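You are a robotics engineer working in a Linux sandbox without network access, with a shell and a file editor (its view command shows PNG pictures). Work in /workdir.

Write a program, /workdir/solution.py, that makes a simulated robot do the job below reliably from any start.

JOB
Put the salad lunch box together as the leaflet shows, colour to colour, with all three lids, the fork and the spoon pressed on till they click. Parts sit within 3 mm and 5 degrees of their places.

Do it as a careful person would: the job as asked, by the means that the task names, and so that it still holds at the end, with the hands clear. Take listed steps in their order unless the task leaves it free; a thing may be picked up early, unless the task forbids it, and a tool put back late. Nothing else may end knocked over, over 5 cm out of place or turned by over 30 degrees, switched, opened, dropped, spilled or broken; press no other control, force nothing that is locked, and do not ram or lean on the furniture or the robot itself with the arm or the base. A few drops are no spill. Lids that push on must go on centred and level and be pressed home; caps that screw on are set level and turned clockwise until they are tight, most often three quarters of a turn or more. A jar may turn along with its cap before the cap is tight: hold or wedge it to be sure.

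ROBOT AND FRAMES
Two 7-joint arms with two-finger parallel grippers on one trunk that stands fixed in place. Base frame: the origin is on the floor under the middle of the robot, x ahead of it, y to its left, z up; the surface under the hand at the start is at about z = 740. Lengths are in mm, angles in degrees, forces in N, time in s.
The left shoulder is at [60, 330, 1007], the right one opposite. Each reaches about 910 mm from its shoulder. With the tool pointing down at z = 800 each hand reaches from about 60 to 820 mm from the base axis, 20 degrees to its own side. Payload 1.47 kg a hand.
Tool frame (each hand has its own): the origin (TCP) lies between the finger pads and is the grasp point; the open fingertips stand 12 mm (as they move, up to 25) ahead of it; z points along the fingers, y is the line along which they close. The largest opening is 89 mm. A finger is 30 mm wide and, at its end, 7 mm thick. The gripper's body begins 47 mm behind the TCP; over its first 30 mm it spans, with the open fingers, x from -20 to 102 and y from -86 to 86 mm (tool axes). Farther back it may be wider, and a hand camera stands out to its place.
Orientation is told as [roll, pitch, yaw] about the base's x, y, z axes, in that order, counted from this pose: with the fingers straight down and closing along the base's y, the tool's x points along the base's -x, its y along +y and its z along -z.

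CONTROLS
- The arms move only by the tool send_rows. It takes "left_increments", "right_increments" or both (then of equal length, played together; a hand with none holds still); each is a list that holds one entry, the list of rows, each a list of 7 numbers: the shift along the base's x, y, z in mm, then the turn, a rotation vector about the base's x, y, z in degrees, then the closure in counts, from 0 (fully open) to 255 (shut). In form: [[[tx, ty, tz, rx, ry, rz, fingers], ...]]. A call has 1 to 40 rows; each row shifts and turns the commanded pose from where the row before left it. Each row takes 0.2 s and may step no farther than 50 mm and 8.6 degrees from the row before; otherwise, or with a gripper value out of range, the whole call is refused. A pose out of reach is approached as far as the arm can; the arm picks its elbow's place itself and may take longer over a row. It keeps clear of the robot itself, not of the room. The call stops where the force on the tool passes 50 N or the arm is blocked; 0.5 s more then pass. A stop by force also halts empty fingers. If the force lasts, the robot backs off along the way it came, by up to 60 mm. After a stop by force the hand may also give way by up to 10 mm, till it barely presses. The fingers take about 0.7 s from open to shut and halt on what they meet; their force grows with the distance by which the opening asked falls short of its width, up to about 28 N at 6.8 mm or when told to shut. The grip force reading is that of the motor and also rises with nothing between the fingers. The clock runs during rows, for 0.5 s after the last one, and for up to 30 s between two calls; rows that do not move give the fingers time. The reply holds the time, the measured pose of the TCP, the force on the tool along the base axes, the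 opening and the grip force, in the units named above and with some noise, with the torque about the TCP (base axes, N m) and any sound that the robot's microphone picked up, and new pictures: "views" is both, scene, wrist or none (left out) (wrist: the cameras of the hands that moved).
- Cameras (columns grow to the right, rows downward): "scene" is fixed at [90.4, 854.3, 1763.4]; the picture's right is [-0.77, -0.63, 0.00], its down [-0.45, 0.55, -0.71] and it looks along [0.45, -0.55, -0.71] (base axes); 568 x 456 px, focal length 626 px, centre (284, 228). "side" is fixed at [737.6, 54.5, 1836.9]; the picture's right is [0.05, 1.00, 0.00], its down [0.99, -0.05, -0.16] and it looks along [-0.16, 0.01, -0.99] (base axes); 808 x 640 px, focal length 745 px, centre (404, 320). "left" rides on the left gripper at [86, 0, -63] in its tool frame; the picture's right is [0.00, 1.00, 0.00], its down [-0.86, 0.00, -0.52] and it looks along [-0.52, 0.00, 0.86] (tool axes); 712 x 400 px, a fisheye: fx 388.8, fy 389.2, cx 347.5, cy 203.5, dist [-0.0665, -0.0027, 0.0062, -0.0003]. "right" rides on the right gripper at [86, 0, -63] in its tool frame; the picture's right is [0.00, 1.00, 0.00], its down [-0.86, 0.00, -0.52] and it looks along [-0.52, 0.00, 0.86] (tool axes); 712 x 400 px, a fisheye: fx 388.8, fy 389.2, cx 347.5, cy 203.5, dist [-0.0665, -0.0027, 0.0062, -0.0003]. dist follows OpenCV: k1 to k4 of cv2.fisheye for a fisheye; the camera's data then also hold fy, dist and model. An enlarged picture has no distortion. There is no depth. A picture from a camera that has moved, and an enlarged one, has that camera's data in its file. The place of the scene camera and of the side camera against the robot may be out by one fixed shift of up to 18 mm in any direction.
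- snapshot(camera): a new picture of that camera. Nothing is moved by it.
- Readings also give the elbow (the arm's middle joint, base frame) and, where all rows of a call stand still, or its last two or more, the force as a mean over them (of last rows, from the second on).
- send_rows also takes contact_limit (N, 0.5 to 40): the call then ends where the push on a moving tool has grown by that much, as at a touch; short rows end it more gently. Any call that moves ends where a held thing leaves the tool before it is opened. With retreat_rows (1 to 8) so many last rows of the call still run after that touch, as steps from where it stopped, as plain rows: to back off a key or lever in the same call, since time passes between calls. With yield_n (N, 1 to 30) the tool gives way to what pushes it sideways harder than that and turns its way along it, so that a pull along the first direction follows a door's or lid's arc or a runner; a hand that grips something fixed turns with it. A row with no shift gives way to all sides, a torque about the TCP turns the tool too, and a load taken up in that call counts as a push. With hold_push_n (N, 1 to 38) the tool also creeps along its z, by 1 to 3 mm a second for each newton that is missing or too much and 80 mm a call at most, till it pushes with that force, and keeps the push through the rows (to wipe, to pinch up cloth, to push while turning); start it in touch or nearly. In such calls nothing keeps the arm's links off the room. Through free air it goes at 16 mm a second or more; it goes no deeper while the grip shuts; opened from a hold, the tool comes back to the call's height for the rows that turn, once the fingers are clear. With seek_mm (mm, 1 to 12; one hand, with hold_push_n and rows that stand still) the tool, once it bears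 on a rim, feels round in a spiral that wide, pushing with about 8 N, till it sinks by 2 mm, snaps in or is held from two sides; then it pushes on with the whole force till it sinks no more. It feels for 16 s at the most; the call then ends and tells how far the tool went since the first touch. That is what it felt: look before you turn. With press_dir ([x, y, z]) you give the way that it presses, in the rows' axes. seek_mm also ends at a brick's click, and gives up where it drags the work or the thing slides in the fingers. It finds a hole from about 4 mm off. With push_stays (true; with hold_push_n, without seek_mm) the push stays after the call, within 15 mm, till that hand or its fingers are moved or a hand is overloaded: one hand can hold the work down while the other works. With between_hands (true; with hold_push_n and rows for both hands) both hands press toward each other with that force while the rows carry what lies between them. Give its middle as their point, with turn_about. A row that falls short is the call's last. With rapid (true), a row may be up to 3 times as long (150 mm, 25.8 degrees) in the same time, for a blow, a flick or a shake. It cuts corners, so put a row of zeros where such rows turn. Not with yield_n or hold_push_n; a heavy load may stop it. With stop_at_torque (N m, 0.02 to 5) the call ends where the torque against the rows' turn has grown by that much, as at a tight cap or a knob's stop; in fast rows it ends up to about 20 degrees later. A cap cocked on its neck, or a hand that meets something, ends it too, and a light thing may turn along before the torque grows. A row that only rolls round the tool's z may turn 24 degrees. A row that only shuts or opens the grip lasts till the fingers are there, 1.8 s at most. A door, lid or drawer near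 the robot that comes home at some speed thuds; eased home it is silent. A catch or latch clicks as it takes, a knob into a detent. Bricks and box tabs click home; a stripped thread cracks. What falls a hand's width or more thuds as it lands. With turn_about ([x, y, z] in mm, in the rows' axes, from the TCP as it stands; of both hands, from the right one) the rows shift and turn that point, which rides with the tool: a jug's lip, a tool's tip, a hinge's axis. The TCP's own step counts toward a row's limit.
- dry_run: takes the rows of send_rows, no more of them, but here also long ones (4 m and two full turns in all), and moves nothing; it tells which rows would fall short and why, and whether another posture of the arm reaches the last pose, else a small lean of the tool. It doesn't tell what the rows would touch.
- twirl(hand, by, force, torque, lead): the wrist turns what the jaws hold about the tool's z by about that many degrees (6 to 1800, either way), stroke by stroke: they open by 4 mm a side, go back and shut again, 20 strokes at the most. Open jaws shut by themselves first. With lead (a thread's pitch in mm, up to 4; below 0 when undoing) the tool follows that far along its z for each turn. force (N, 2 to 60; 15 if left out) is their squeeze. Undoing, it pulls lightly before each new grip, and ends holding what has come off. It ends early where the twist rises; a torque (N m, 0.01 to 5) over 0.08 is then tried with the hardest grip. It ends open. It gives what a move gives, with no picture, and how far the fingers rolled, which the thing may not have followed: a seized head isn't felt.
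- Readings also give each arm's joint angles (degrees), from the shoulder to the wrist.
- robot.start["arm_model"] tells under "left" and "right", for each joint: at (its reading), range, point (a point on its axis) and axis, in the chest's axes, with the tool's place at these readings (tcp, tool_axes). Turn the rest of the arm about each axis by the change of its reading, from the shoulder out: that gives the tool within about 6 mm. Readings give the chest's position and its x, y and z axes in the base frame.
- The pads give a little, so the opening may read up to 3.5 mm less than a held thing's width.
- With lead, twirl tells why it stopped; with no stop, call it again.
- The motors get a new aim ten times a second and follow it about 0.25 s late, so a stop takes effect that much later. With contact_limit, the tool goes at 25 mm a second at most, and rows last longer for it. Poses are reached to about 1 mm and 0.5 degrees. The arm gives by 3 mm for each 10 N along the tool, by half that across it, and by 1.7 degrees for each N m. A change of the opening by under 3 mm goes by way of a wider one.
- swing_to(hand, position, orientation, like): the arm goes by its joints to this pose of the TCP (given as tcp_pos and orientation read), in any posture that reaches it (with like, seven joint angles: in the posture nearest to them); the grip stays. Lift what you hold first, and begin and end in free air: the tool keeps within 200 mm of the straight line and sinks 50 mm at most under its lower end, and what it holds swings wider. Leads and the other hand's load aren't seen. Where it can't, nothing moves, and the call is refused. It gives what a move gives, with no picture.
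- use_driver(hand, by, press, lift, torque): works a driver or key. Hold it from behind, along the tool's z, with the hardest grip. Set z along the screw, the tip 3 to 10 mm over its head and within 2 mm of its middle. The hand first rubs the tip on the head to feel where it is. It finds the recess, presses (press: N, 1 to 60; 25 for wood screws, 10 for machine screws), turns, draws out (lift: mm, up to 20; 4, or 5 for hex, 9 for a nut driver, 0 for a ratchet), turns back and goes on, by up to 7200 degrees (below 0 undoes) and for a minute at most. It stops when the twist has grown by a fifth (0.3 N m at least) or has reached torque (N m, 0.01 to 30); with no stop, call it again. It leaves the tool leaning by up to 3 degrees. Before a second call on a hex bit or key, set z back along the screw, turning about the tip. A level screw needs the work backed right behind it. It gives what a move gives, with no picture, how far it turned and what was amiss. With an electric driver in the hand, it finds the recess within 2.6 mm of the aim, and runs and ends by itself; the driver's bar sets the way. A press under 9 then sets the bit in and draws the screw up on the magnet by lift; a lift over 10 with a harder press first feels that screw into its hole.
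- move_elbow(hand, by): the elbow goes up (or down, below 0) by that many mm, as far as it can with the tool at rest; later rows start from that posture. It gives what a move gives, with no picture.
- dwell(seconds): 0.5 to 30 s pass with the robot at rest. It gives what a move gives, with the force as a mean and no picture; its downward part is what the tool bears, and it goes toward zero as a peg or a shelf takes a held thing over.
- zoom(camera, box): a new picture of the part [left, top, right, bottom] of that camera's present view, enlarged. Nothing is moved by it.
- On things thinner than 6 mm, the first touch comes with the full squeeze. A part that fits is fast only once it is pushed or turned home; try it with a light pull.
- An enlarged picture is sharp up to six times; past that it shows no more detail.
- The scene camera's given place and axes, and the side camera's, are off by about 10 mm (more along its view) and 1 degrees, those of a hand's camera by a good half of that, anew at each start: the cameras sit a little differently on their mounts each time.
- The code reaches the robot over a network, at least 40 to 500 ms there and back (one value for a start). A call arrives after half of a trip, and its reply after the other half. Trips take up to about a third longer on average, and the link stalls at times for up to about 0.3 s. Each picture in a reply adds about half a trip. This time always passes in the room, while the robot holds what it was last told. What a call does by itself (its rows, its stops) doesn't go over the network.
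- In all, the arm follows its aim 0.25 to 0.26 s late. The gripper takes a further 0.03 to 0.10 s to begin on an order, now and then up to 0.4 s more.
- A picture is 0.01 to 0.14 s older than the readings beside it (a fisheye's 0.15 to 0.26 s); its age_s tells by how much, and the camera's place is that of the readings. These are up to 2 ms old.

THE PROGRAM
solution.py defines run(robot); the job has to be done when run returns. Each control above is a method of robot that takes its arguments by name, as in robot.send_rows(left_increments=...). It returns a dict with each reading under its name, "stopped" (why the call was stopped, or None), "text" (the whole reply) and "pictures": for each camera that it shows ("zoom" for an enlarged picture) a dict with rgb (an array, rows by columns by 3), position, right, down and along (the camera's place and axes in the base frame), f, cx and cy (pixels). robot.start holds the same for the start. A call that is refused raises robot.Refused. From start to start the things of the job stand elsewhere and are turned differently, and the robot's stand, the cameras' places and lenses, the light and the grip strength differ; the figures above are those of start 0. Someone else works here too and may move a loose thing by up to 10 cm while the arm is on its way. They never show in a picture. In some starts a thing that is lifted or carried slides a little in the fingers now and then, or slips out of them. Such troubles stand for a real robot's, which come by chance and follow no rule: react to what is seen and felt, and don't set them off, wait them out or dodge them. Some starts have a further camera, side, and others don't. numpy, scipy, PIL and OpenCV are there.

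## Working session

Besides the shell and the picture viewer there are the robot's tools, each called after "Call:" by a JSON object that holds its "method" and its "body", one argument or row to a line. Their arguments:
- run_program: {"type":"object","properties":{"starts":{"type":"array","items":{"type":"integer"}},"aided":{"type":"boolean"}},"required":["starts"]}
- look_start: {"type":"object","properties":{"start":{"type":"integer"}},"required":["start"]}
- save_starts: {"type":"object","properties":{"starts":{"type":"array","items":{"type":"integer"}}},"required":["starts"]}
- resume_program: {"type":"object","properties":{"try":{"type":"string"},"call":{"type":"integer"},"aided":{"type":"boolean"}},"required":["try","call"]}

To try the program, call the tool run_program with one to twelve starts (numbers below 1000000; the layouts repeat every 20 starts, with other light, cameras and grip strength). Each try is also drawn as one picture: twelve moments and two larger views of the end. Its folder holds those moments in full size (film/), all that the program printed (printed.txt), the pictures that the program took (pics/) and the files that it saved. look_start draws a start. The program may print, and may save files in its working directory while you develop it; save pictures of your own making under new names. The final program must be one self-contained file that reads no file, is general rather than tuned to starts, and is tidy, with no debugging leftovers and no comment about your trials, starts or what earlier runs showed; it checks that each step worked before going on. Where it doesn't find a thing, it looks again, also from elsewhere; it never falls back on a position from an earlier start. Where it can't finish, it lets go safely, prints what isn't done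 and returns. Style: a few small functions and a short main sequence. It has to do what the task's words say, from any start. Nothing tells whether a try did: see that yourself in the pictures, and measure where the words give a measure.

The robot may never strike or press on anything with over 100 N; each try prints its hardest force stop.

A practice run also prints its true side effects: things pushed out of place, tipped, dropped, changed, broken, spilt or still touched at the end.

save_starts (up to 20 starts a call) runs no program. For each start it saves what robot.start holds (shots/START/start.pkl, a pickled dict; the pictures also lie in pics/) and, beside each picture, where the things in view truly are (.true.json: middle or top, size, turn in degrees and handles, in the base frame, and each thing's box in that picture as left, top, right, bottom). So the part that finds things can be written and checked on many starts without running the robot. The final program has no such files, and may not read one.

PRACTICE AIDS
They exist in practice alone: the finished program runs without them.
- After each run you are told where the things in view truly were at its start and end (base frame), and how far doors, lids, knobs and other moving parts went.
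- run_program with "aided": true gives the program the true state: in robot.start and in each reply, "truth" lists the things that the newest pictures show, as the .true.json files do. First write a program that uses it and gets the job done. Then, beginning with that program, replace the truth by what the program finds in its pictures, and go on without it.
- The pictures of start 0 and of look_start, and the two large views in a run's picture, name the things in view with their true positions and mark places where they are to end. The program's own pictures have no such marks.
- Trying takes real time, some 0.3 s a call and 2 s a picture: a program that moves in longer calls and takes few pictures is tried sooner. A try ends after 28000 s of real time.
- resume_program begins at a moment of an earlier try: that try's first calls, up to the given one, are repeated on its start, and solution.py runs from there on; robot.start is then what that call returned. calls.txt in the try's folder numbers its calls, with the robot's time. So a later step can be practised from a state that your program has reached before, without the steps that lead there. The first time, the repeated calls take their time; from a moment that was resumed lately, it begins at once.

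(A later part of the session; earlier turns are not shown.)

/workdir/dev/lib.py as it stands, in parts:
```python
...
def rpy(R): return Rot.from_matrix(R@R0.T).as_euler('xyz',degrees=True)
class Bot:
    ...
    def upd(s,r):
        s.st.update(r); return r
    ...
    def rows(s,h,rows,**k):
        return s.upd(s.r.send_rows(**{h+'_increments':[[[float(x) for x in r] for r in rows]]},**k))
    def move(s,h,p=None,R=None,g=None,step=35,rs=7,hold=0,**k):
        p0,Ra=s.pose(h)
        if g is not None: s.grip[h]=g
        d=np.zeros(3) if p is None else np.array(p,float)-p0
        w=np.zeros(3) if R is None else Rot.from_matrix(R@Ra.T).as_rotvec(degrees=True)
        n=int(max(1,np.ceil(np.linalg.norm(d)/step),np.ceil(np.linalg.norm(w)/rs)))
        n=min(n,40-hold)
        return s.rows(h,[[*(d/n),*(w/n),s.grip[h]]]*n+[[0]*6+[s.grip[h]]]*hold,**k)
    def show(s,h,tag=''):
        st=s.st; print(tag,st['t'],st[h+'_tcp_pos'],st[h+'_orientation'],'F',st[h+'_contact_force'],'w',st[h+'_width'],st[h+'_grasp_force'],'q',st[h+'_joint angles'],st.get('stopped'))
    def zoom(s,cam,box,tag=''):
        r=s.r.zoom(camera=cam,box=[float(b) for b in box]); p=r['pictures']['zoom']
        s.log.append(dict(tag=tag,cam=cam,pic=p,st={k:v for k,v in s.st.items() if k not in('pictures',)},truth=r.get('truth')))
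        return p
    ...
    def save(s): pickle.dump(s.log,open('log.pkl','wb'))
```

Call:
{"method": "run_program", "body": {
  "starts": [17]
}}

```text
start 17: the program ran to its end; ended at 149 s after 94 calls; force stops 0; side effects: none; picture: runs/004_start17/film.png
truly, at the start (base frame, mm): freezer pack middle [702.0, 282.0, 761.0], turned 0.0 degrees; freezer pack middle [608.0, 535.0, 761.0], turned -68.0 degrees; drain grid middle [464.0, 402.0, 765.0], turned 168.0 degrees; long divider middle [679.0, -49.0, 778.0], turned -90.0 degrees; short divider middle [667.0, 477.0, 778.0], turned 0.0 degrees; dressing pot middle [597.0, 367.0, 774.0], turned -170.0 degrees; crouton pot middle [532.0, 191.0, 774.0], turned -14.0 degrees; dressing lid middle [396.0, 154.0, 747.0], turned 59.0 degrees; crouton lid middle [543.0, -40.0, 759.0], turned 1.0 degrees; lunch box lid middle [645.0, -279.0, 767.0], turned 2.0 degrees; lunch fork middle [479.0, 149.0, 764.0], turned -90.0 degrees; lunch spoon middle [479.0, -30.0, 764.0], turned -90.0 degrees; lunch board middle [617.0, 112.0, 759.0], turned -90.0 degrees; lunch tub middle [677.0, 112.0, 785.0], turned -90.0 degrees
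truly, at the end (base frame, mm): freezer pack middle [702.0, 282.0, 761.0], turned 0.0 degrees; freezer pack middle [608.0, 535.0, 761.0], turned -68.0 degrees; drain grid middle [464.0, 402.0, 765.0], turned 168.0 degrees; long divider middle [679.0, -49.0, 778.0], turned -90.0 degrees; short divider middle [667.0, 477.0, 778.0], turned 0.0 degrees; dressing pot middle [597.0, 367.0, 774.0], turned -170.0 degrees; crouton pot middle [532.0, 191.0, 774.0], turned -14.0 degrees; dressing lid middle [396.0, 154.0, 747.0], turned 59.0 degrees; crouton lid middle [543.0, -40.0, 759.0], turned 1.0 degrees; lunch box lid middle [645.0, -279.0, 767.0], turned 2.0 degrees; lunch fork middle [479.0, 149.0, 764.0], turned -90.0 degrees; lunch spoon middle [479.0, -30.0, 764.0], turned -90.0 degrees; lunch board middle [617.0, 112.0, 759.0], turned -90.0 degrees; lunch tub middle [677.0, 112.0, 785.0], turned -90.0 degrees
, 26.4, -112.5] None
view 93.4 [566.9, -40.2, 886.1] [-0.3, 22.8, -0.2] F [0.0, 0.9, 1.2] w 88.8 0.1 q [-146.0, -69.7, 163.5, 20.6, 26.9, 110.3, -149.8] None
view 101.2 [434.2, -149.0, 968.6] [0.0, 0.0, 0.0] F [0.2, 0.1, 0.2] w 89.0 0.1 q [66.9, -13.1, -38.4, 127.5, -9.1, 63.3, -146.7] None
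view 103.9 [556.8, -150.0, 983.8] [0.0, 30.0, 0.1] F [0.5, -0.8, -0.4] w 89.0 0.1 q [34.4, 44.9, -36.4, 54.9, 27.7, 116.6, -174.2] None
view 106.8 [490.6, -243.9, 963.4] [25.1, 15.2, -0.1] F [-0.2, 0.4, 0.0] w 89.0 0.1 q [-71.6, 16.9, 76.4, 113.8, 10.5, 74.4, -174.5] None
view 110.2 [477.9, -76.5, 969.1] [0.2, -0.2, -59.8] F [-1.0, 1.0, -0.2] w 89.0 0.0 q [-86.8, -7.7, 115.4, 112.5, 7.5, 64.1, -94.6] None
view 113.5 [563.1, -77.5, 971.2] [-0.3, 0.0, -120.1] F [-0.7, -0.2, -0.4] w 89.0 0.1 q [-104.5, -31.7, 116.8, 91.9, 29.4, 74.9, -52.2] None
view 116.7 [543.4, -146.7, 984.0] [0.0, 15.1, -170.1] F [0.1, -0.3, -0.3] w 89.0 0.0 q [-69.8, -28.0, 82.3, 119.1, 33.6, 53.2, -12.4] None
view 120.8 [644.9, -176.3, 922.0] [-0.2, -15.0, -89.8] F [0.7, 0.8, 0.6] w 89.0 0.1 q [-124.5, -44.3, 126.6, 79.1, 20.1, 75.0, -85.6] None
view 123.0 [590.5, -186.5, 863.2] [0.2, -19.9, -90.0] F [0.9, 0.3, -0.5] w 89.0 0.1 q [-113.1, -40.6, 124.2, 99.1, 15.3, 62.2, -81.0] None
view 126.9 [658.4, -261.3, 950.6] [-6.8, 19.2, -19.4] F [0.8, 0.0, 0.1] w 89.0 0.1 q [-168.5, -62.4, 152.6, 23.7, 24.3, 116.5, -161.0] None
view 130.3 [504.9, -279.9, 890.4] [0.0, -29.8, 0.1] F [-0.2, -0.4, 0.2] w 89.0 0.0 q [-141.9, 11.3, 142.9, 152.2, -44.5, 9.5, -138.0] None
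view 132.2 [521.7, -239.7, 852.5] [0.0, -30.1, 0.1] F [-0.5, -0.2, -0.1] w 89.0 0.1 q [-140.1, -1.8, 144.9, 147.4, -52.4, 1.8, -123.1] None
view 135.3 [606.4, -268.3, 865.2] [-0.9, 17.4, -1.1] F [0.1, -0.1, -0.9] w 89.0 0.2 q [-170.0, -35.4, 174.5, 82.6, 4.2, 79.5, -175.4] None
view 137.1 [616.9, -244.3, 874.2] [4.5, 17.2, -1.6] F [-0.4, 0.0, 0.2] w 89.0 0.1 q [-170.6, -36.8, 175.2, 79.0, 9.4, 81.0, -175.5] None
view 139.8 [659.0, -85.3, 933.2] [0.6, 12.8, -0.5] F [0.3, 1.0, -0.6] w 89.0 0.0 q [-155.6, -65.2, 156.4, 21.0, 25.8, 107.4, -162.5] None
view 142.2 [619.9, 35.3, 962.8] [20.2, 0.0, 10.2] F [0.4, 0.5, -0.1] w 89.0 0.1 q [-141.1, -37.3, 161.5, 69.9, 32.4, 71.9, -175.4] None
view 145.0 [520.6, -31.1, 885.6] [0.0, 31.1, 0.1] F [-0.2, 0.0, 0.7] w 89.0 0.0 q [-138.8, -47.5, 154.9, 64.1, 28.3, 101.9, -163.0] None
view 148.3 [393.0, -30.0, 859.3] [0.2, -30.1, -0.4] F [0.4, 0.0, -0.1] w 89.0 0.1 q [-95.2, 2.6, 141.5, 144.6, -57.7, 27.2, -83.5] None
```

```bash
cd /workdir; d=$(ls -d runs/* | tail -1); cat $d/printed.txt | sed 's/F \[.*\] w/w/' | cut -c1-200
```

```text
view 4.2 [434.7, 229.7, 970.3] [0.0, 0.1, 0.0] w 88.8 0.1 q [86.9, -36.7, -60.5, 130.6, -33.0, 72.7, -137.0] None
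view 6.8 [557.9, 231.2, 981.9] [0.2, 30.1, 0.0] w 88.8 0.1 q [155.8, -50.0, -117.2, 62.8, -27.9, 115.4, -148.6] None
view 9.3 [490.7, 321.6, 964.5] [-25.1, 14.8, 0.3] w 88.8 0.0 q [96.2, -45.8, -87.9, 110.8, -18.2, 81.4, -159.2] None
view 12.8 [476.9, 156.9, 969.8] [-0.1, 0.1, 59.8] w 88.8 0.1 q [89.3, -8.3, -64.2, 120.3, -8.2, 63.5, -91.2] None
view 16.2 [563.7, 157.9, 969.5] [0.0, -0.2, 120.2] w 88.8 0.0 q [75.1, 24.9, -66.5, 100.7, 24.0, 70.6, -57.6] None
view 19.3 [543.5, 226.0, 984.6] [0.0, 15.2, 169.9] w 88.8 0.1 q [112.4, 24.7, -107.2, 124.1, 31.7, 51.7, -20.8] None
view 23.4 [677.3, 59.8, 978.4] [0.1, 5.1, 90.0] w 88.8 0.1 q [40.5, 49.3, -40.3, 50.7, 34.4, 87.2, -79.8] None
view 25.7 [679.3, 75.8, 980.2] [2.7, 9.6, 63.9] w 88.8 0.0 q [24.0, 62.0, -29.1, 20.9, 34.8, 104.0, -100.6] None
view 30.1 [599.6, 148.6, 968.5] [0.2, -4.9, -25.0] w 88.8 0.2 q [-21.9, 21.1, 47.2, 98.1, -17.2, 63.2, -175.1] None
view 32.5 [657.4, 70.9, 941.9] [-0.6, 10.9, -5.0] w 88.8 0.1 q [15.6, 63.6, 29.9, 23.9, -21.8, 105.1, -156.7] None
view 35.1 [670.4, 125.9, 918.6] [-30.0, 14.8, 0.1] w 88.8 0.0 q [-16.6, 52.7, 43.8, 63.9, -0.6, 78.3, -160.5] None
view 37.3 [678.3, 144.0, 916.5] [-13.8, 17.7, -0.5] w 88.8 0.1 q [3.2, 66.7, 31.9, 24.8, -10.4, 104.5, -159.6] None
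view 39.4 [658.7, 25.1, 933.8] [-5.1, 9.6, 0.3] w 88.8 0.0 q [18.9, 64.7, 23.4, 23.1, -11.9, 99.8, -150.2] None
view 42.0 [669.8, 36.8, 922.3] [-34.8, 14.8, -0.1] w 88.8 0.1 q [-10.4, 56.7, 47.3, 60.9, -0.4, 73.1, -155.1] None
view 44.9 [681.1, 263.2, 912.1] [-17.4, 20.0, -0.8] w 88.8 0.1 q [-6.6, 70.3, 35.2, 18.8, -12.9, 111.8, -169.0] None
view 48.4 [597.8, 477.1, 888.4] [0.1, -20.1, 0.0] w 88.8 0.1 q [-78.6, 24.8, 63.9, 122.6, -31.8, 29.8, -175.1] None
view 52.8 [667.2, 447.2, 904.9] [0.0, 0.0, 90.2] w 88.8 0.0 q [-38.3, 37.5, 37.8, 82.6, -23.7, 68.0, -87.1] None
view 55.5 [702.1, 255.9, 891.0] [0.0, 0.0, 90.1] w 88.8 0.1 q [-16.9, 44.4, 36.3, 73.3, -26.1, 70.5, -69.7] None
view 59.7 [653.1, 281.2, 884.5] [-0.2, -9.9, -0.2] w 88.8 0.0 q [-42.7, 35.3, 56.5, 103.0, -39.0, 51.5, -150.7] None
view 62.4 [504.2, 402.4, 917.5] [0.3, 30.9, 0.2] w 88.8 0.1 q [-49.4, 36.8, 56.0, 90.7, -25.6, 100.1, -167.8] None
view 65.8 [364.0, 422.9, 882.8] [-0.3, -24.8, -11.9] w 88.8 0.0 q [-148.8, 71.8, 112.5, 166.6, -67.2, 52.6, -172.1] None
view 70.0 [442.5, 300.7, 885.3] [0.3, -25.2, 78.0] w 88.8 0.2 q [-109.7, 12.2, 127.8, 140.4, -41.6, 58.7, -57.1] None
view 72.7 [497.9, 132.7, 881.3] [0.1, -19.7, 59.9] w 88.8 0.1 q [-103.7, -12.4, 133.8, 122.9, -14.2, 49.6, -80.0] None
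view 76.5 [572.8, 191.3, 895.7] [0.1, 30.8, -0.1] w 88.8 0.0 q [-155.4, -45.0, 159.1, 65.2, 17.7, 103.0, -175.4] None
view 78.4 [519.0, 148.8, 885.8] [0.1, 31.0, 0.5] w 88.8 0.1 q [-145.0, -36.2, 155.4, 82.5, 20.0, 95.4, -172.5] None
view 81.9 [401.2, 148.3, 866.1] [-0.1, -24.8, -0.1] w 88.8 0.0 q [-126.1, 17.5, 153.8, 157.7, -52.0, 23.8, -107.1] None
view 86.3 [479.8, 101.1, 882.7] [0.3, -10.1, 89.7] w 88.8 0.0 q [-116.7, -13.1, 147.1, 117.1, -1.7, 57.3, -58.5] None
view 90.5 [465.0, -40.8, 862.5] [-0.1, -24.9, 0.0] w 88.8 0.2 q [-105.8, -15.8, 151.1, 124.4, -24.0, 26.4, -112.5] None
view 93.4 [566.9, -40.2, 886.1] [-0.3, 22.8, -0.2] w 88.8 0.1 q [-146.0, -69.7, 163.5, 20.6, 26.9, 110.3, -149.8] None
view 101.2 [434.2, -149.0, 968.6] [0.0, 0.0, 0.0] w 89.0 0.1 q [66.9, -13.1, -38.4, 127.5, -9.1, 63.3, -146.7] None
view 103.9 [556.8, -150.0, 983.8] [0.0, 30.0, 0.1] w 89.0 0.1 q [34.4, 44.9, -36.4, 54.9, 27.7, 116.6, -174.2] None
view 106.8 [490.6, -243.9, 963.4] [25.1, 15.2, -0.1] w 89.0 0.1 q [-71.6, 16.9, 76.4, 113.8, 10.5, 74.4, -174.5] None
view 110.2 [477.9, -76.5, 969.1] [0.2, -0.2, -59.8] w 89.0 0.0 q [-86.8, -7.7, 115.4, 112.5, 7.5, 64.1, -94.6] None
view 113.5 [563.1, -77.5, 971.2] [-0.3, 0.0, -120.1] w 89.0 0.1 q [-104.5, -31.7, 116.8, 91.9, 29.4, 74.9, -52.2] None
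view 116.7 [543.4, -146.7, 984.0] [0.0, 15.1, -170.1] w 89.0 0.0 q [-69.8, -28.0, 82.3, 119.1, 33.6, 53.2, -12.4] None
view 120.8 [644.9, -176.3, 922.0] [-0.2, -15.0, -89.8] w 89.0 0.1 q [-124.5, -44.3, 126.6, 79.1, 20.1, 75.0, -85.6] None
view 123.0 [590.5, -186.5, 863.2] [0.2, -19.9, -90.0] w 89.0 0.1 q [-113.1, -40.6, 124.2, 99.1, 15.3, 62.2, -81.0] None
view 126.9 [658.4, -261.3, 950.6] [-6.8, 19.2, -19.4] w 89.0 0.1 q [-168.5, -62.4, 152.6, 23.7, 24.3, 116.5, -161.0] None
view 130.3 [504.9, -279.9, 890.4] [0.0, -29.8, 0.1] w 89.0 0.0 q [-141.9, 11.3, 142.9, 152.2, -44.5, 9.5, -138.0] None
view 132.2 [521.7, -239.7, 852.5] [0.0, -30.1, 0.1] w 89.0 0.1 q [-140.1, -1.8, 144.9, 147.4, -52.4, 1.8, -123.1] None
view 135.3 [606.4, -268.3, 865.2] [-0.9, 17.4, -1.1] w 89.0 0.2 q [-170.0, -35.4, 174.5, 82.6, 4.2, 79.5, -175.4] None
view 137.1 [616.9, -244.3, 874.2] [4.5, 17.2, -1.6] w 89.0 0.1 q [-170.6, -36.8, 175.2, 79.0, 9.4, 81.0, -175.5] None
view 139.8 [659.0, -85.3, 933.2] [0.6, 12.8, -0.5] w 89.0 0.0 q [-155.6, -65.2, 156.4, 21.0, 25.8, 107.4, -162.5] None
view 142.2 [619.9, 35.3, 962.8] [20.2, 0.0, 10.2] w 89.0 0.1 q [-141.1, -37.3, 161.5, 69.9, 32.4, 71.9, -175.4] None
view 145.0 [520.6, -31.1, 885.6] [0.0, 31.1, 0.1] w 89.0 0.0 q [-138.8, -47.5, 154.9, 64.1, 28.3, 101.9, -163.0] None
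view 148.3 [393.0, -30.0, 859.3] [0.2, -30.1, -0.4] w 89.0 0.1 q [-95.2, 2.6, 141.5, 144.6, -57.7, 27.2, -83.5] None
```

```bash
cd /workdir; cat > dev/vis.py <<'E'
import numpy as np, cv2, pickle, time
from scipy.spatial.transform import Rotation as Rot
from scipy.optimize import least_squares
class View:
    def __init__(s,pic,mount=np.zeros(6)):
        s.rgb=pic['rgb']; s.f=pic['f']; s.c=np.array([pic['cx'],pic['cy']])-0.5
        U,_,V=np.linalg.svd(np.array([pic['right'],pic['down'],pic['along']]).T)
        s.given=(np.array(pic['position'],float),U@V); s.correct(mount)
    def correct(s,m):
        p,R=s.given; s.pos=p+R@m[:3]; s.R=R@Rot.from_rotvec(m[3:6],degrees=True).as_matrix(); return s
    def project(s,P):
        d=(np.asarray(P,float)-s.pos)@s.R
        return s.c+s.f*d[...,:2]/np.maximum(d[...,2:],1e-3)
    def rays(s,px):
        px=np.asarray(px,float); d=np.concatenate([(px-s.c)/s.f,np.ones(px.shape[:-1]+(1,))],-1)@s.R.T
        return d/np.linalg.norm(d,axis=-1,keepdims=True)
    def at(s,px,z,ax=2):
        d=s.rays(px); return s.pos+d*((z-s.pos[ax])/d[...,ax:ax+1])
    def plan(s,G,interp=cv2.INTER_LINEAR):
        m=s.project(G).astype(np.float32); return cv2.remap(s.rgb,m[...,0],m[...,1],interp)
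def grid(c,half,z,res=1.0):
    a=np.arange(-half,half,res); X,Y=np.meshgrid(c[0]-a,c[1]-a,indexing='ij'); return np.stack([X,Y,X*0+z],-1)
def texture(im):
    g=np.log(cv2.cvtColor(im,cv2.COLOR_RGB2GRAY).astype(np.float32)+8)
    g=cv2.GaussianBlur(g,(0,0),0.8)-cv2.GaussianBlur(g,(0,0),5)
    return np.clip(128+g*800,0,255).astype(np.uint8)
def solve(views,px,ok,m0):
    def res(m,full=False):
        D=np.stack([v.correct(m).rays(p) for v,p in zip(views,px)]); O=np.stack([v.pos for v in views])[:,None]
        A=(np.eye(3)-D[...,None]*D[...,None,:])*ok[...,None,None]
        X=np.linalg.solve(A.sum(0),(A@O[...,None]).sum(0))[...,0]
        r=(A@(X-O)[...,None])[...,0][ok]
        return (r,X) if full else r.ravel()
    s=least_squares(res,m0,loss='cauchy',f_scale=1.0); s=least_squares(res,s.x,loss='cauchy',f_scale=0.2)
    return s.x,*res(s.x,True)
def calibrate(views,c,verbose=True):
    m=np.zeros(6)
    for it,reach in enumerate((26,6)):
        G=grid(c,200,750); ims=[texture(v.correct(m).plan(G)) for v in views]
        h=14; mask=np.zeros(ims[0].shape,np.uint8); e=h+reach+1; mask[e:-e,e:-e]=1
        pts=cv2.goodFeaturesToTrack(ims[0],250,0.001,14,mask=mask,blockSize=11)[:,0].astype(int)
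        px=np.zeros((len(views),len(pts),2)); ok=np.zeros(px.shape[:2],bool)
        for j,(u,v) in enumerate(pts):
            T=ims[0][v-h:v+h+1,u-h:u+h+1]
            for i,im in enumerate(ims):
                S=cv2.matchTemplate(im[v-h-reach:v+h+reach+1,u-h-reach:u+h+reach+1],T,cv2.TM_CCOEFF_NORMED)
                _,best,_,(a,b)=cv2.minMaxLoc(S)
                if best<0.75 or not(0<a<2*reach and 0<b<2*reach): continue
                pk=lambda l,c,r:0.5*(l-r)/(l-2*c+r)
                P=G[v,u]-[b-reach+pk(*S[b-1:b+2,a]),a-reach+pk(*S[b,a-1:a+2]),0]
                px[i,j]=views[i].project(P); ok[i,j]=True
        k=ok.sum(0)>=3; m,r,X=solve(views,px[:,k],ok[:,k],m)
        if verbose: print(it,k.sum(),ok[:,k].sum(1),m.round(2),'med',np.median(np.linalg.norm(r,axis=1)).round(3),'z',np.percentile(X[:,2],[10,25,50,75,90]).round(2))
    return m
if __name__=='__main__':
    L=pickle.load(open('/workdir/runs/004_start17/log.pkl','rb')); M={}
    for h,c in (('left',(520,230)),('right',(520,-150))):
        vs=[View(l['pic']) for l in L if l['tag']=='cal' and l['cam']==h]
        t=time.time(); M[h]=calibrate(vs,c); print(time.time()-t)
        for sub in ([0,1,2,4],[0,1,4],[0,2,3,5],[0,1,3]): print(sub); calibrate([vs[i] for i in sub],c)
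    pickle.dump(M,open('/workdir/dev/m17.pkl','wb'))
E
python3 dev/vis.py
```

```text
0 172 [172 118 156 147 124 133] [  0.56  -1.99 334.95  32.01 -84.41 -86.15] med 0.599 z [745.3  745.39 745.54 745.63 745.9 ]
numpy/_core/fromnumeric.py:3860: RuntimeWarning: Mean of empty slice.
  return _methods._mean(a, axis=axis, dtype=dtype,
numpy/_core/_methods.py:144: RuntimeWarning: invalid value encountered in scalar divide
  ret = ret.dtype.type(ret / rcount)
Traceback (most recent call last):
  File "/workdir/dev/vis.py", line 59, in <module>
    t=time.time(); M[h]=calibrate(vs,c); print(time.time()-t)
                        ~~~~~~~~~^^^^^^
  File "/workdir/dev/vis.py", line 53, in calibrate
    if verbose: print(it,k.sum(),ok[:,k].sum(1),m.round(2),'med',np.median(np.linalg.norm(r,axis=1)).round(3),'z',np.percentile(X[:,2],[10,25,50,75,90]).round(2))
                                                                                                                  ~~~~~~~~~~~~~^^^^^^^^^^^^^^^^^^^^^^^^^
IndexError: index -1 is out of bounds for axis 0 with size 0
```

```bash
cd /workdir; python3 - <<'E'
s=open('dev/vis.py').read()
s=s.replace("r=(A@(X-O)[...,None])[...,0][ok]","r=(A@(X-O)[...,None])[...,0][ok]*300/np.linalg.norm(X-O,axis=-1)[ok][:,None]")
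s=s.replace("return (r,X) if full else r.ravel()","return (r,X) if full else np.r_[r.ravel(),m[:3]/100]")
s=s.replace("s=least_squares(res,m0,loss='cauchy',f_scale=1.0);","s=least_squares(res,m0,loss='cauchy',f_scale=1.0,bounds=(-25,25));")
open('dev/vis.py','w').write(s)
E
python3 dev/vis.py 2>&1 | tail -40
```

```text
0 172 [172 118 156 147 124 133] [ 0.31 -0.07 -5.23  0.86 -0.52 -0.15] med 1.573 z [739.82 742.81 751.96 753.75 758.07]
1 118 [118  95  95  83  46  51] [ 0.84 -0.51  4.73  0.78 -0.61 -0.16] med 0.514 z [739.23 741.24 751.67 753.41 754.92]
0.7192022800445557
[0, 1, 2, 4]
0 133 [133 117 126 121] [ 3.06 -0.16 12.65  0.8  -0.97 -0.18] med 1.343 z [740.13 741.78 751.03 754.   757.16]
1 82 [82 75 73 40] [ 2.36 -0.42 28.93  0.78 -0.86 -0.24] med 0.517 z [739.72 741.2  751.26 753.92 754.86]
[0, 1, 4]
0 105 [105 105 105] [  1.88  -1.27 -69.5    0.65  -0.73  -0.43] med 1.079 z [737.8  739.2  749.72 755.89 758.35]
Traceback (most recent call last):
  File "/workdir/dev/vis.py", line 60, in <module>
    for sub in ([0,1,2,4],[0,1,4],[0,2,3,5],[0,1,3]): print(sub); calibrate([vs[i] for i in sub],c)
                                                                  ~~~~~~~~~^^^^^^^^^^^^^^^^^^^^^^^^
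  File "/workdir/dev/vis.py", line 52, in calibrate
    k=ok.sum(0)>=3; m,r,X=solve(views,px[:,k],ok[:,k],m)
                          ~~~~~^^^^^^^^^^^^^^^^^^^^^^^^^
  File "/workdir/dev/vis.py", line 34, in solve
    s=least_squares(res,m0,loss='cauchy',f_scale=1.0,bounds=(-25,25)); s=least_squares(res,s.x,loss='cauchy',f_scale=0.2)
ValueError: Initial guess is outside of provided bounds
```

```bash
cd /workdir; cat > /tmp/a.py <<'E'
import sys; sys.path.insert(0,'dev')
from vis import *; from lib import *
np.set_printoptions(suppress=True,linewidth=200)
L=pickle.load(open('/workdir/runs/004_start17/log.pkl','rb'))
for l in L[:8]+L[29:36]:
    v=View(l['pic']); h=l['cam']; p=np.array(l['st'][h+'_tcp_pos']); R=ori(*l['st'][h+'_orientation'])
    print(h,(R.T@(v.pos-p)).round(2),Rot.from_matrix(R.T@v.R).as_rotvec(degrees=True).round(2),v.f,v.c,l['pic']['age_s'])
vs=[View(l['pic'],np.array([0.3,0,0,.8,-.55,-.15])) for l in L[:6]]
G=grid((520,230),200,752,0.75)
ims=[v.plan(G) for v in vs]
T=[texture(i) for i in ims]
o=[np.dstack([T[0],t,t]) for t in T]; o[0]=ims[0]
cv2.imwrite('/tmp/m.png',np.vstack([np.hstack(o[:3]),np.hstack(o[3:])])[...,::-1])
E
python3 /tmp/a.py
```

```text
left [ 85.41   0.2  -63.35] [-24.49 -24.58  87.58] 531.2 [355.4 363.5] 0.22
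left [ 85.55   0.12 -64.03] [-24.47 -24.54  87.66] 531.2 [355.4 363.5] 0.246
left [ 85.17   0.32 -64.5 ] [-24.38 -24.43  87.68] 531.2 [355.4 363.5] 0.236
left [ 85.04  -0.71 -63.45] [-24.28 -24.45  87.67] 531.2 [355.4 363.5] 0.218
left [ 86.5  -0.9 -63.3] [-24.28 -24.43  87.7 ] 531.2 [355.4 363.5] 0.224
left [ 87.55  -0.23 -62.84] [-24.39 -24.41  87.67] 531.2 [355.4 363.5] 0.239
left [ 86.09  -1.09 -63.6 ] [-24.25 -24.59  87.6 ] 679.9 [355.4 364.2] 0.237
left [ 85.72  -0.92 -63.71] [-24.4  -24.48  87.53] 679.9 [355.4 364.2] 0.23
right [ 86.   -0.5 -63.1] [-24.44 -24.49  87.57] 531.2 [355.4 363.5] 0.228
right [ 85.94  -0.12 -62.85] [-24.4  -24.52  87.64] 531.2 [355.4 363.5] 0.238
right [ 85.68  -0.32 -63.01] [-24.46 -24.49  87.52] 531.2 [355.4 363.5] 0.248
right [ 85.64   0.21 -63.1 ] [-24.53 -24.35  87.63] 531.2 [355.4 363.5] 0.231
right [ 86.18  -0.01 -62.7 ] [-24.47 -24.32  87.59] 531.2 [355.4 363.5] 0.227
right [ 86.63  -0.14 -63.01] [-24.35 -24.28  87.54] 531.2 [355.4 363.5] 0.242
right [ 86.07  -0.07 -63.23] [-24.47 -24.29  87.66] 626.0 [355.4 363.9] 0.227
```

View /tmp/m.png

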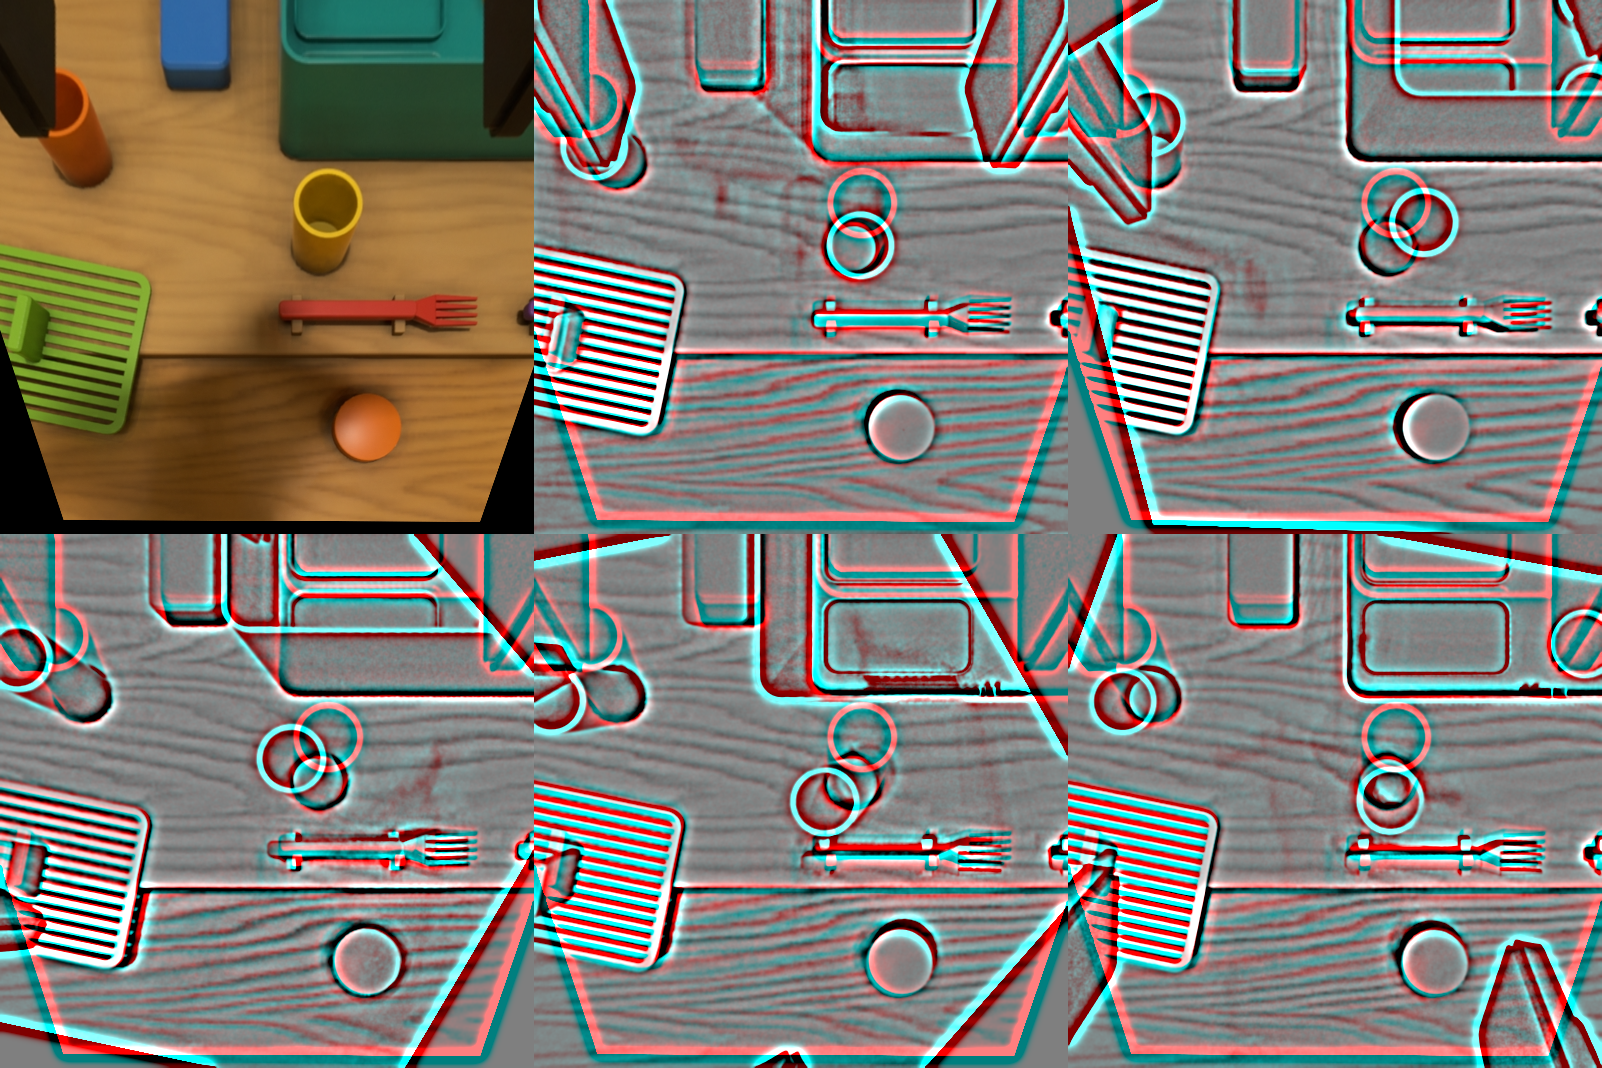

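```bash
cd /workdir; cat > dev/ml.py <<'E'
import sys,pickle,numpy as np,cv2
L=pickle.load(open(sys.argv[1]+'/log.pkl','rb')); cols=int(sys.argv[2]); sc=float(sys.argv[3])
ims=[]
for i,l in enumerate(L):
    if l['tag'] in sys.argv[4:] or str(i) in sys.argv[4:]:
        a=np.ascontiguousarray(l['pic']['rgb'][::-1,::-1,::-1]); a=cv2.resize(a,None,fx=sc,fy=sc,interpolation=cv2.INTER_AREA)
        cv2.putText(a,f"{i} {l['tag']}",(3,14),0,0.5,(0,255,255),1); ims.append(a)
while len(ims)%cols: ims.append(ims[0]*0)
cv2.imwrite('/tmp/m.png',np.vstack([np.hstack(ims[i:i+cols]) for i in range(0,len(ims),cols)]))
E
python3 dev/ml.py runs/004_start17 3 0.8 6 9 10 12 13 42; cp /tmp/m.png /tmp/m1.png;  python3 dev/ml.py runs/004_start17 3 0.8 35 36 37 38 39 40
```

```text
(no output)
```

View /tmp/m1.png

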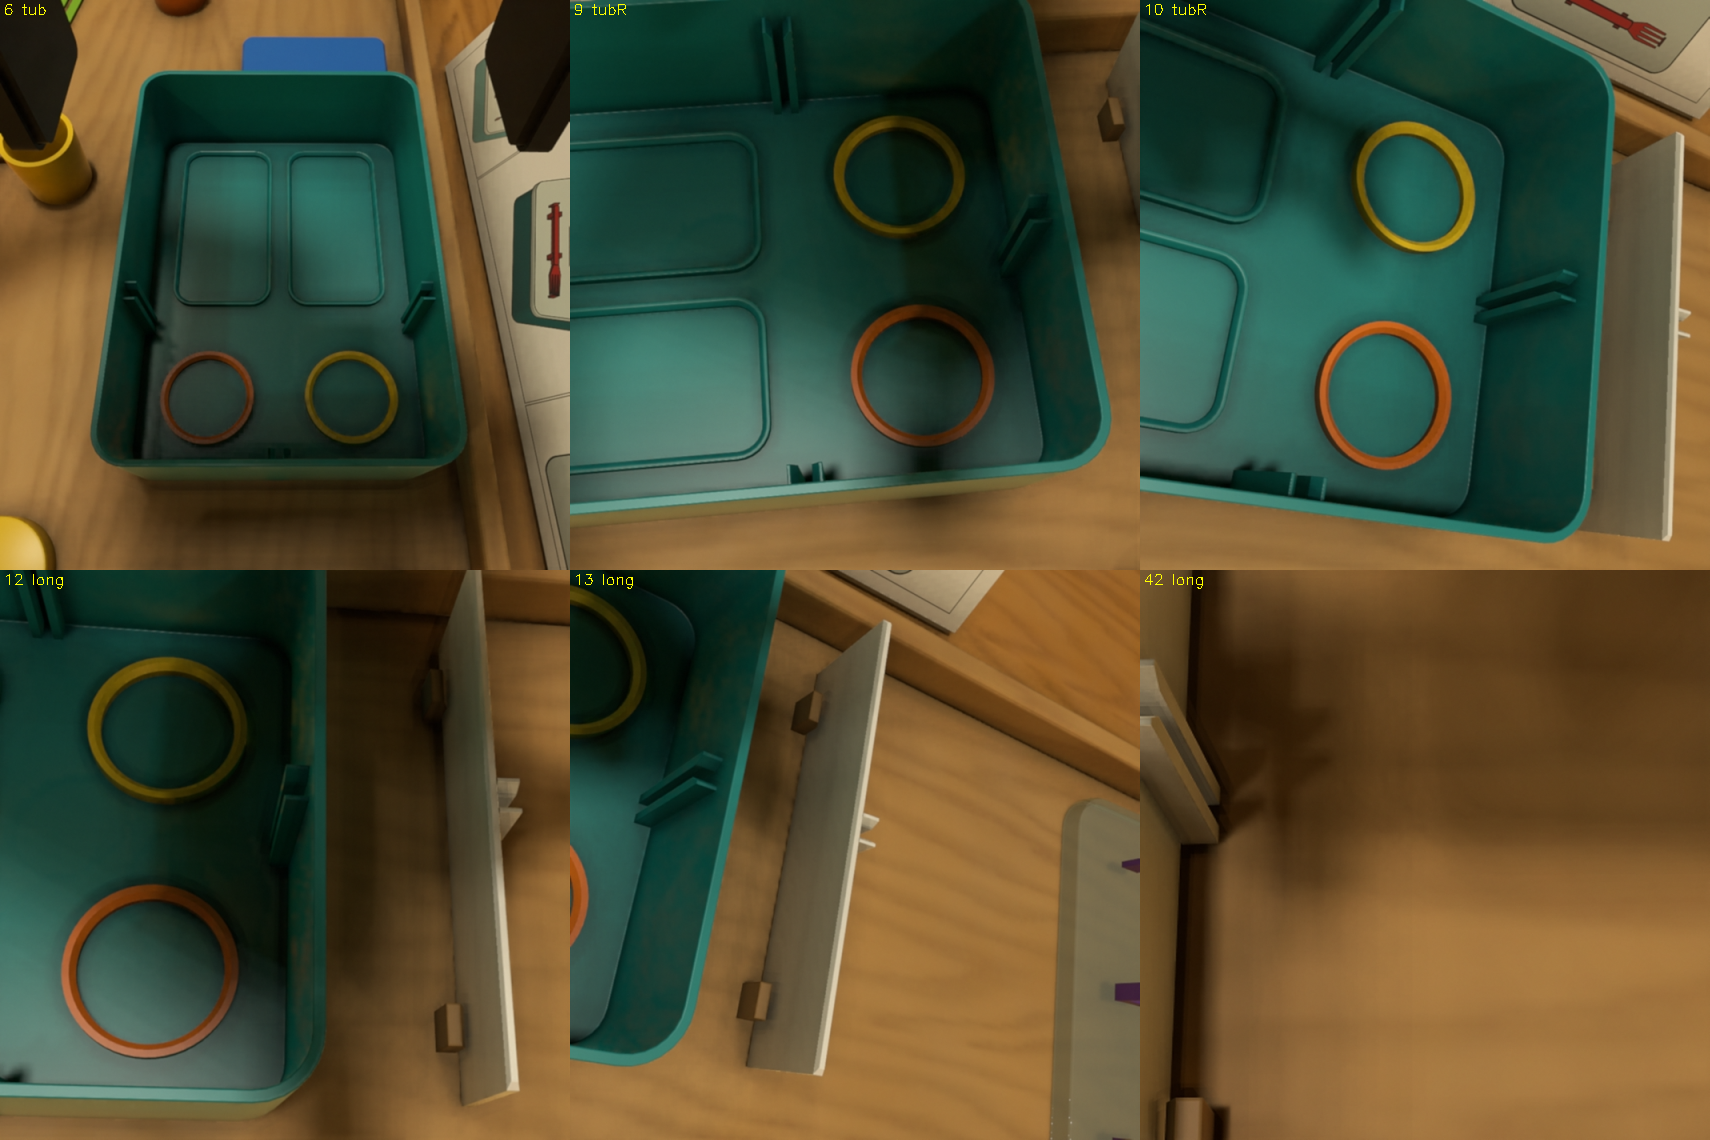

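View /tmp/m.png

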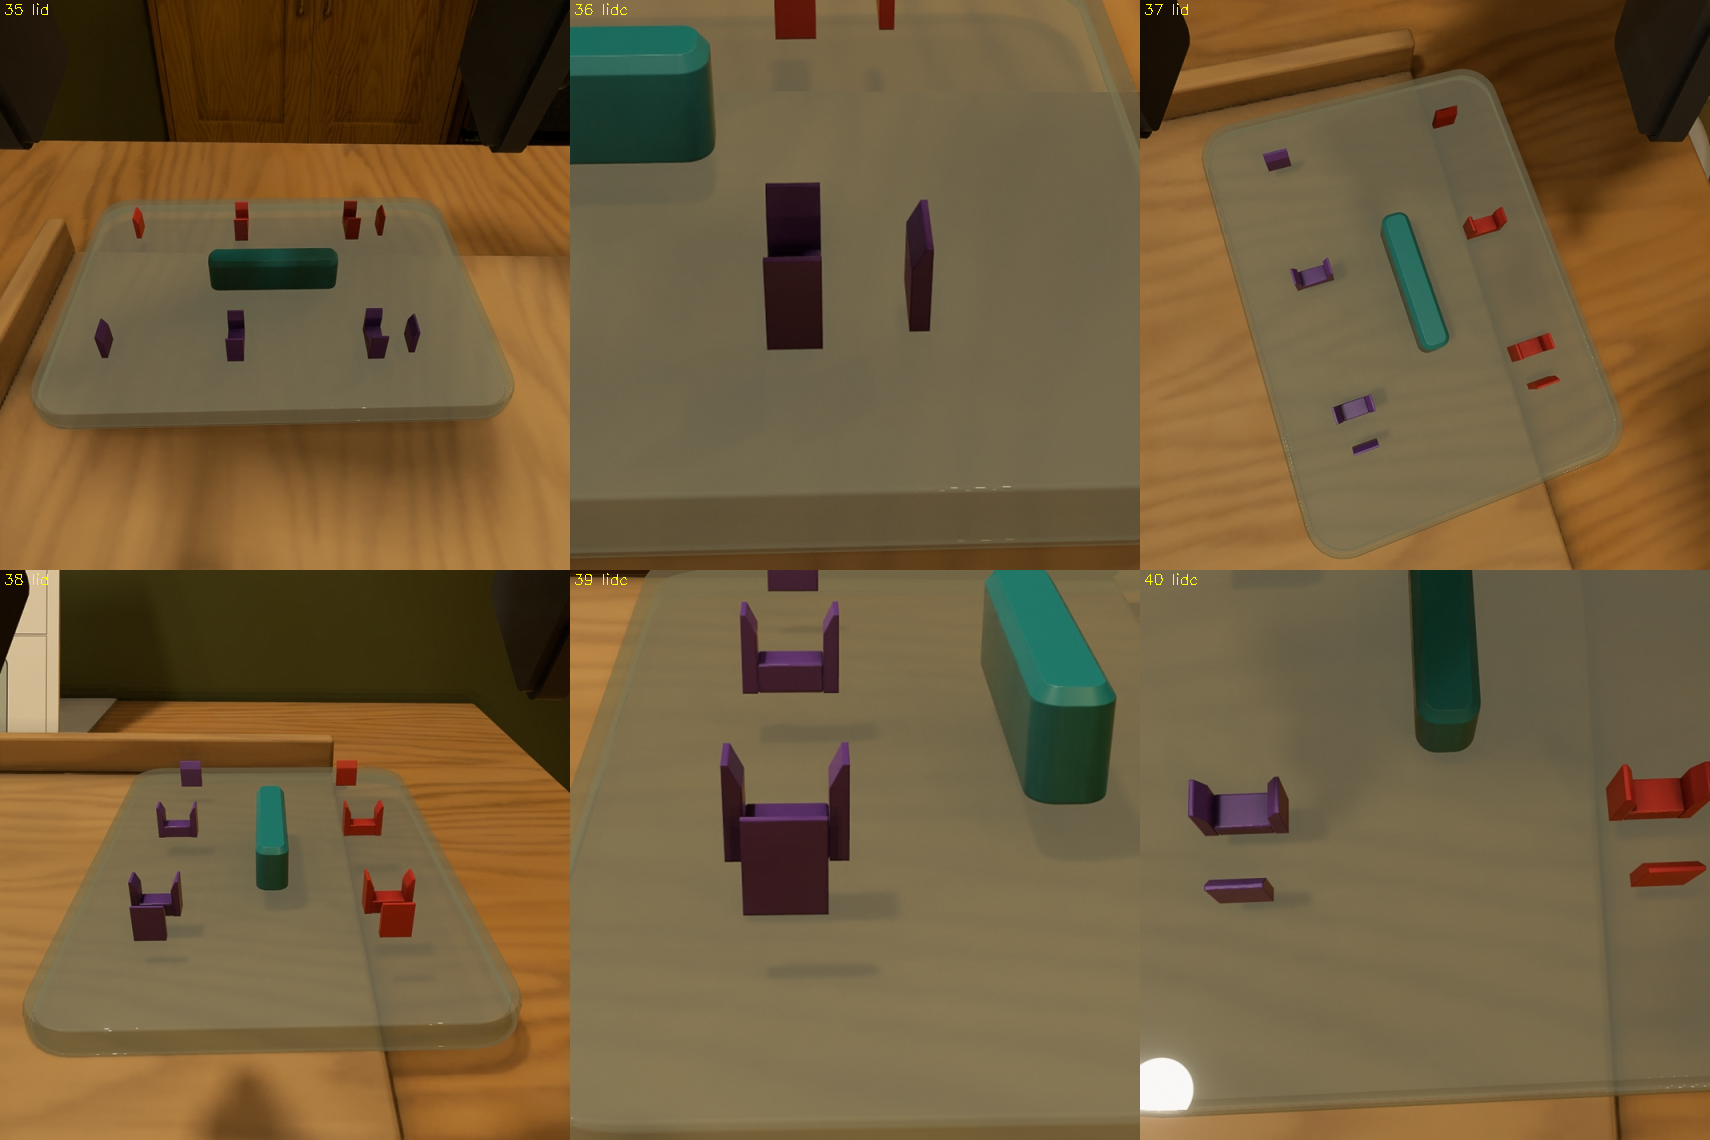

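```bash
cd /workdir; python3 dev/ml.py runs/004_start17 4 0.6 15 16 18 19 20 21 22 24 25 27 44 45
```

```text
(no output)
```

View /tmp/m.png

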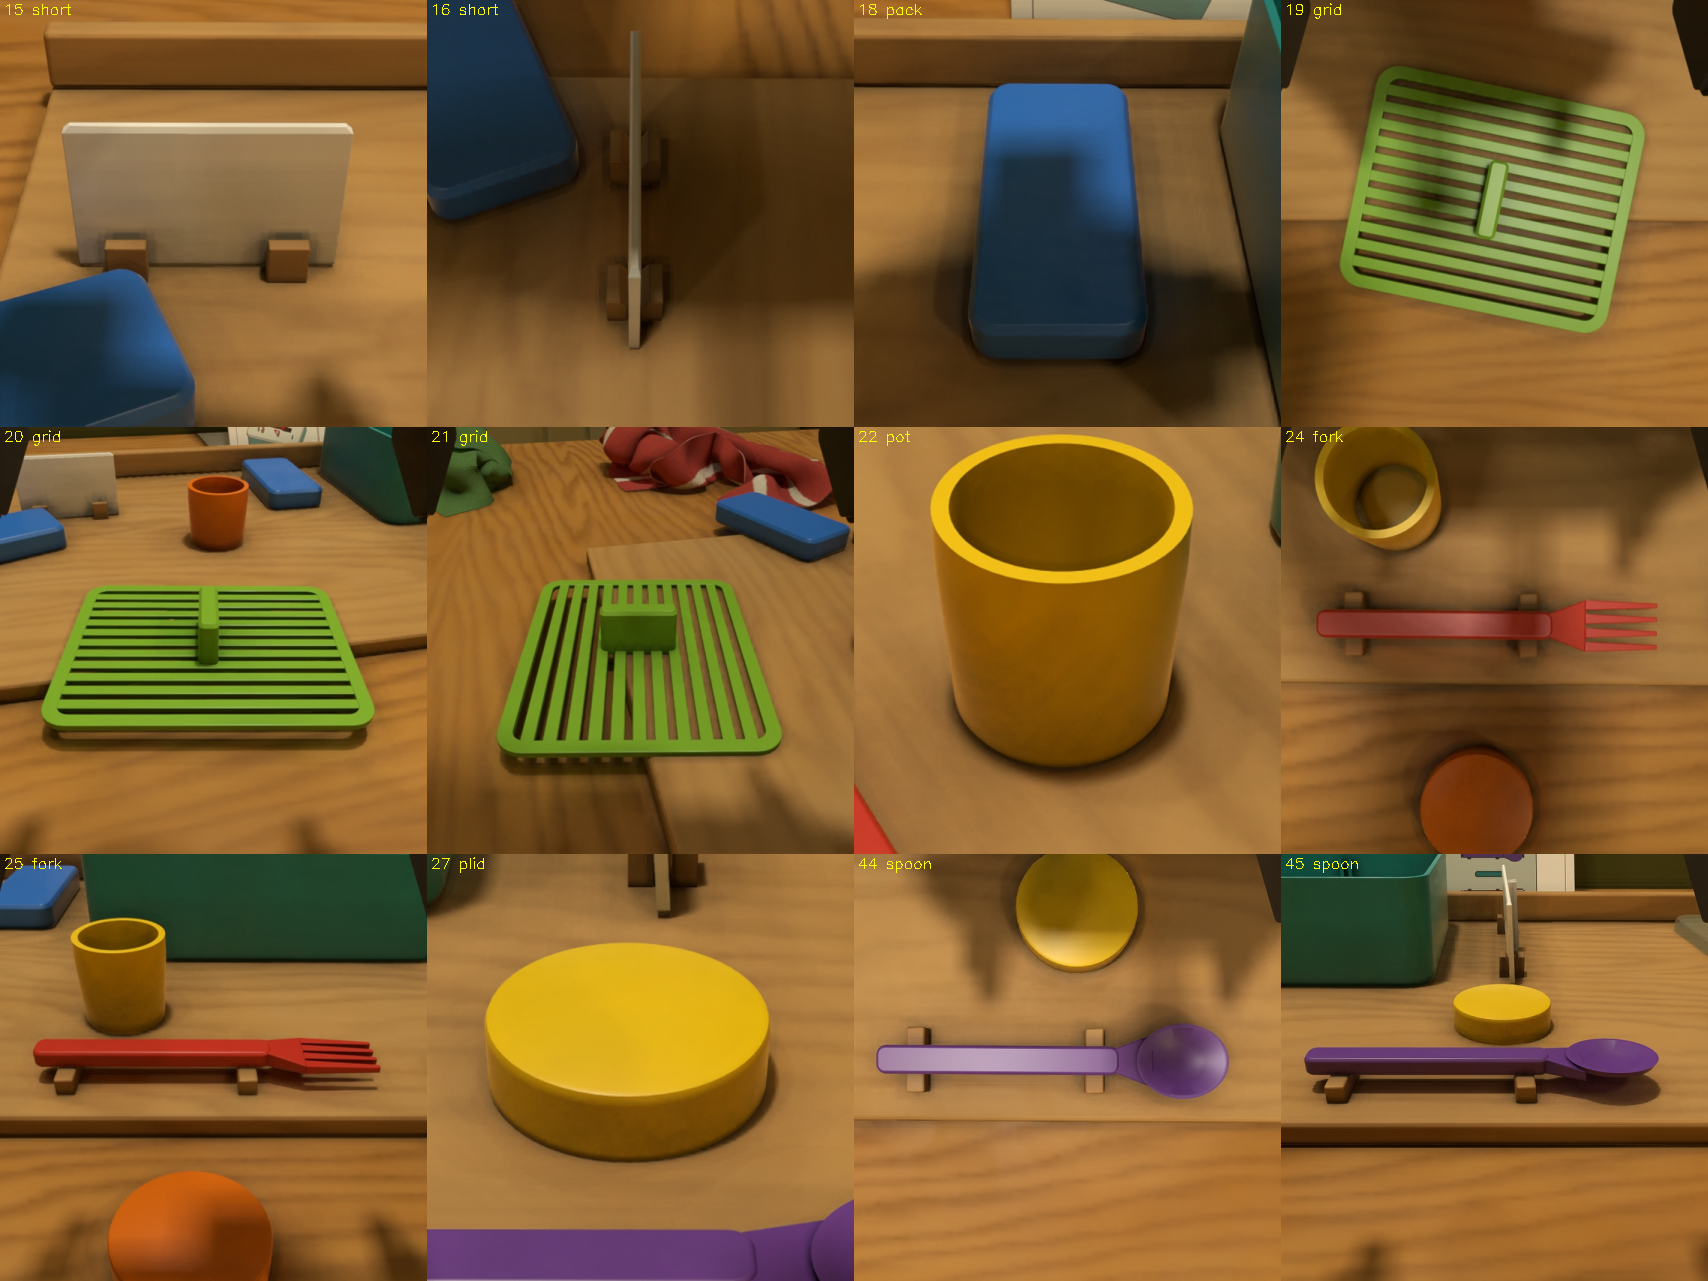

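```bash
cd /workdir; cat > solution.py <<'E'
import sys; sys.path.insert(0,'/workdir/dev')
from lib import *
def B(s): return [347.5-s/2,max(0,200-s/2),347.5+s/2,min(400,200+s/2)]
def campose(eye,at,head):
    a=np.array(at,float)-eye; a/=np.linalg.norm(a)
    up=np.array([np.cos(np.radians(head)),np.sin(np.radians(head)),0])
    r=np.cross(a,up); r/=np.linalg.norm(r); d=np.cross(a,r)
    C=np.array([r,d,a]).T; M=np.array([[0,1,0],[-.8565,0,-.5162],[-.5162,0,.8565]]).T
    R=C@M.T; return np.array(eye)-R@[86,0,-63],R
def run(robot):
    b=Bot(robot)
    for h,s in (('left',1),('right',-1)):
        t=time.time()
        p,R=campose([560,s*280,1170],[570,s*280,750],0)
        b.upd(robot.swing_to(hand=h,position=p.tolist(),orientation=rpy(R).tolist(),like=[0,0,0,110,0,40,0])); b.show(h,'swing'); print(time.time()-t)
    for h,s in (('left',1),('right',-1)):
        b.zoom(h,B(480),'survey')
        for eye,at,head in (([520,220,1150],[520,220,750],0),([400,200,1020],[540,220,750],-60),([520,380,1080],[520,190,750],-130),([520,100,1000],[520,230,750],80),([620,240,1040],[480,220,750],20)):
            f=np.array([1,s,1]); p,R=campose(eye*f,at*f,head*s)
            t=time.time(); b.move(h,p,R,hold=0); b.show(h,'moved'); print(p.round(1),time.time()-t)
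            for i in range(3): b.upd(robot.dwell(seconds=0.5)); b.show(h,'  dwell')
            b.zoom(h,B(400),'cal')
        if h=='left':
            for d in ([.3,0,0],[.3,0,0],[.3,0,0],[-.3,0,0],[-.3,0,0],[0,.3,0],[0,.3,0],[0,-.6,0],[0,0,-1],[0,0,-5],[0,0,-5],[0,0,5],[1,0,0],[-1,0,0],[0,1,0]):
                t=time.time(); b.rows(h,[[*d,0,0,0,0]]+[[0]*7]*2); b.show(h,str(d)); 
            print(time.time()-t)
        p,R=campose([400,s*400,1170],[500,s*400,750],0); b.move(h,p,R); b.show(h,'park')
    b.save()
E
```

```text
(no output)
```

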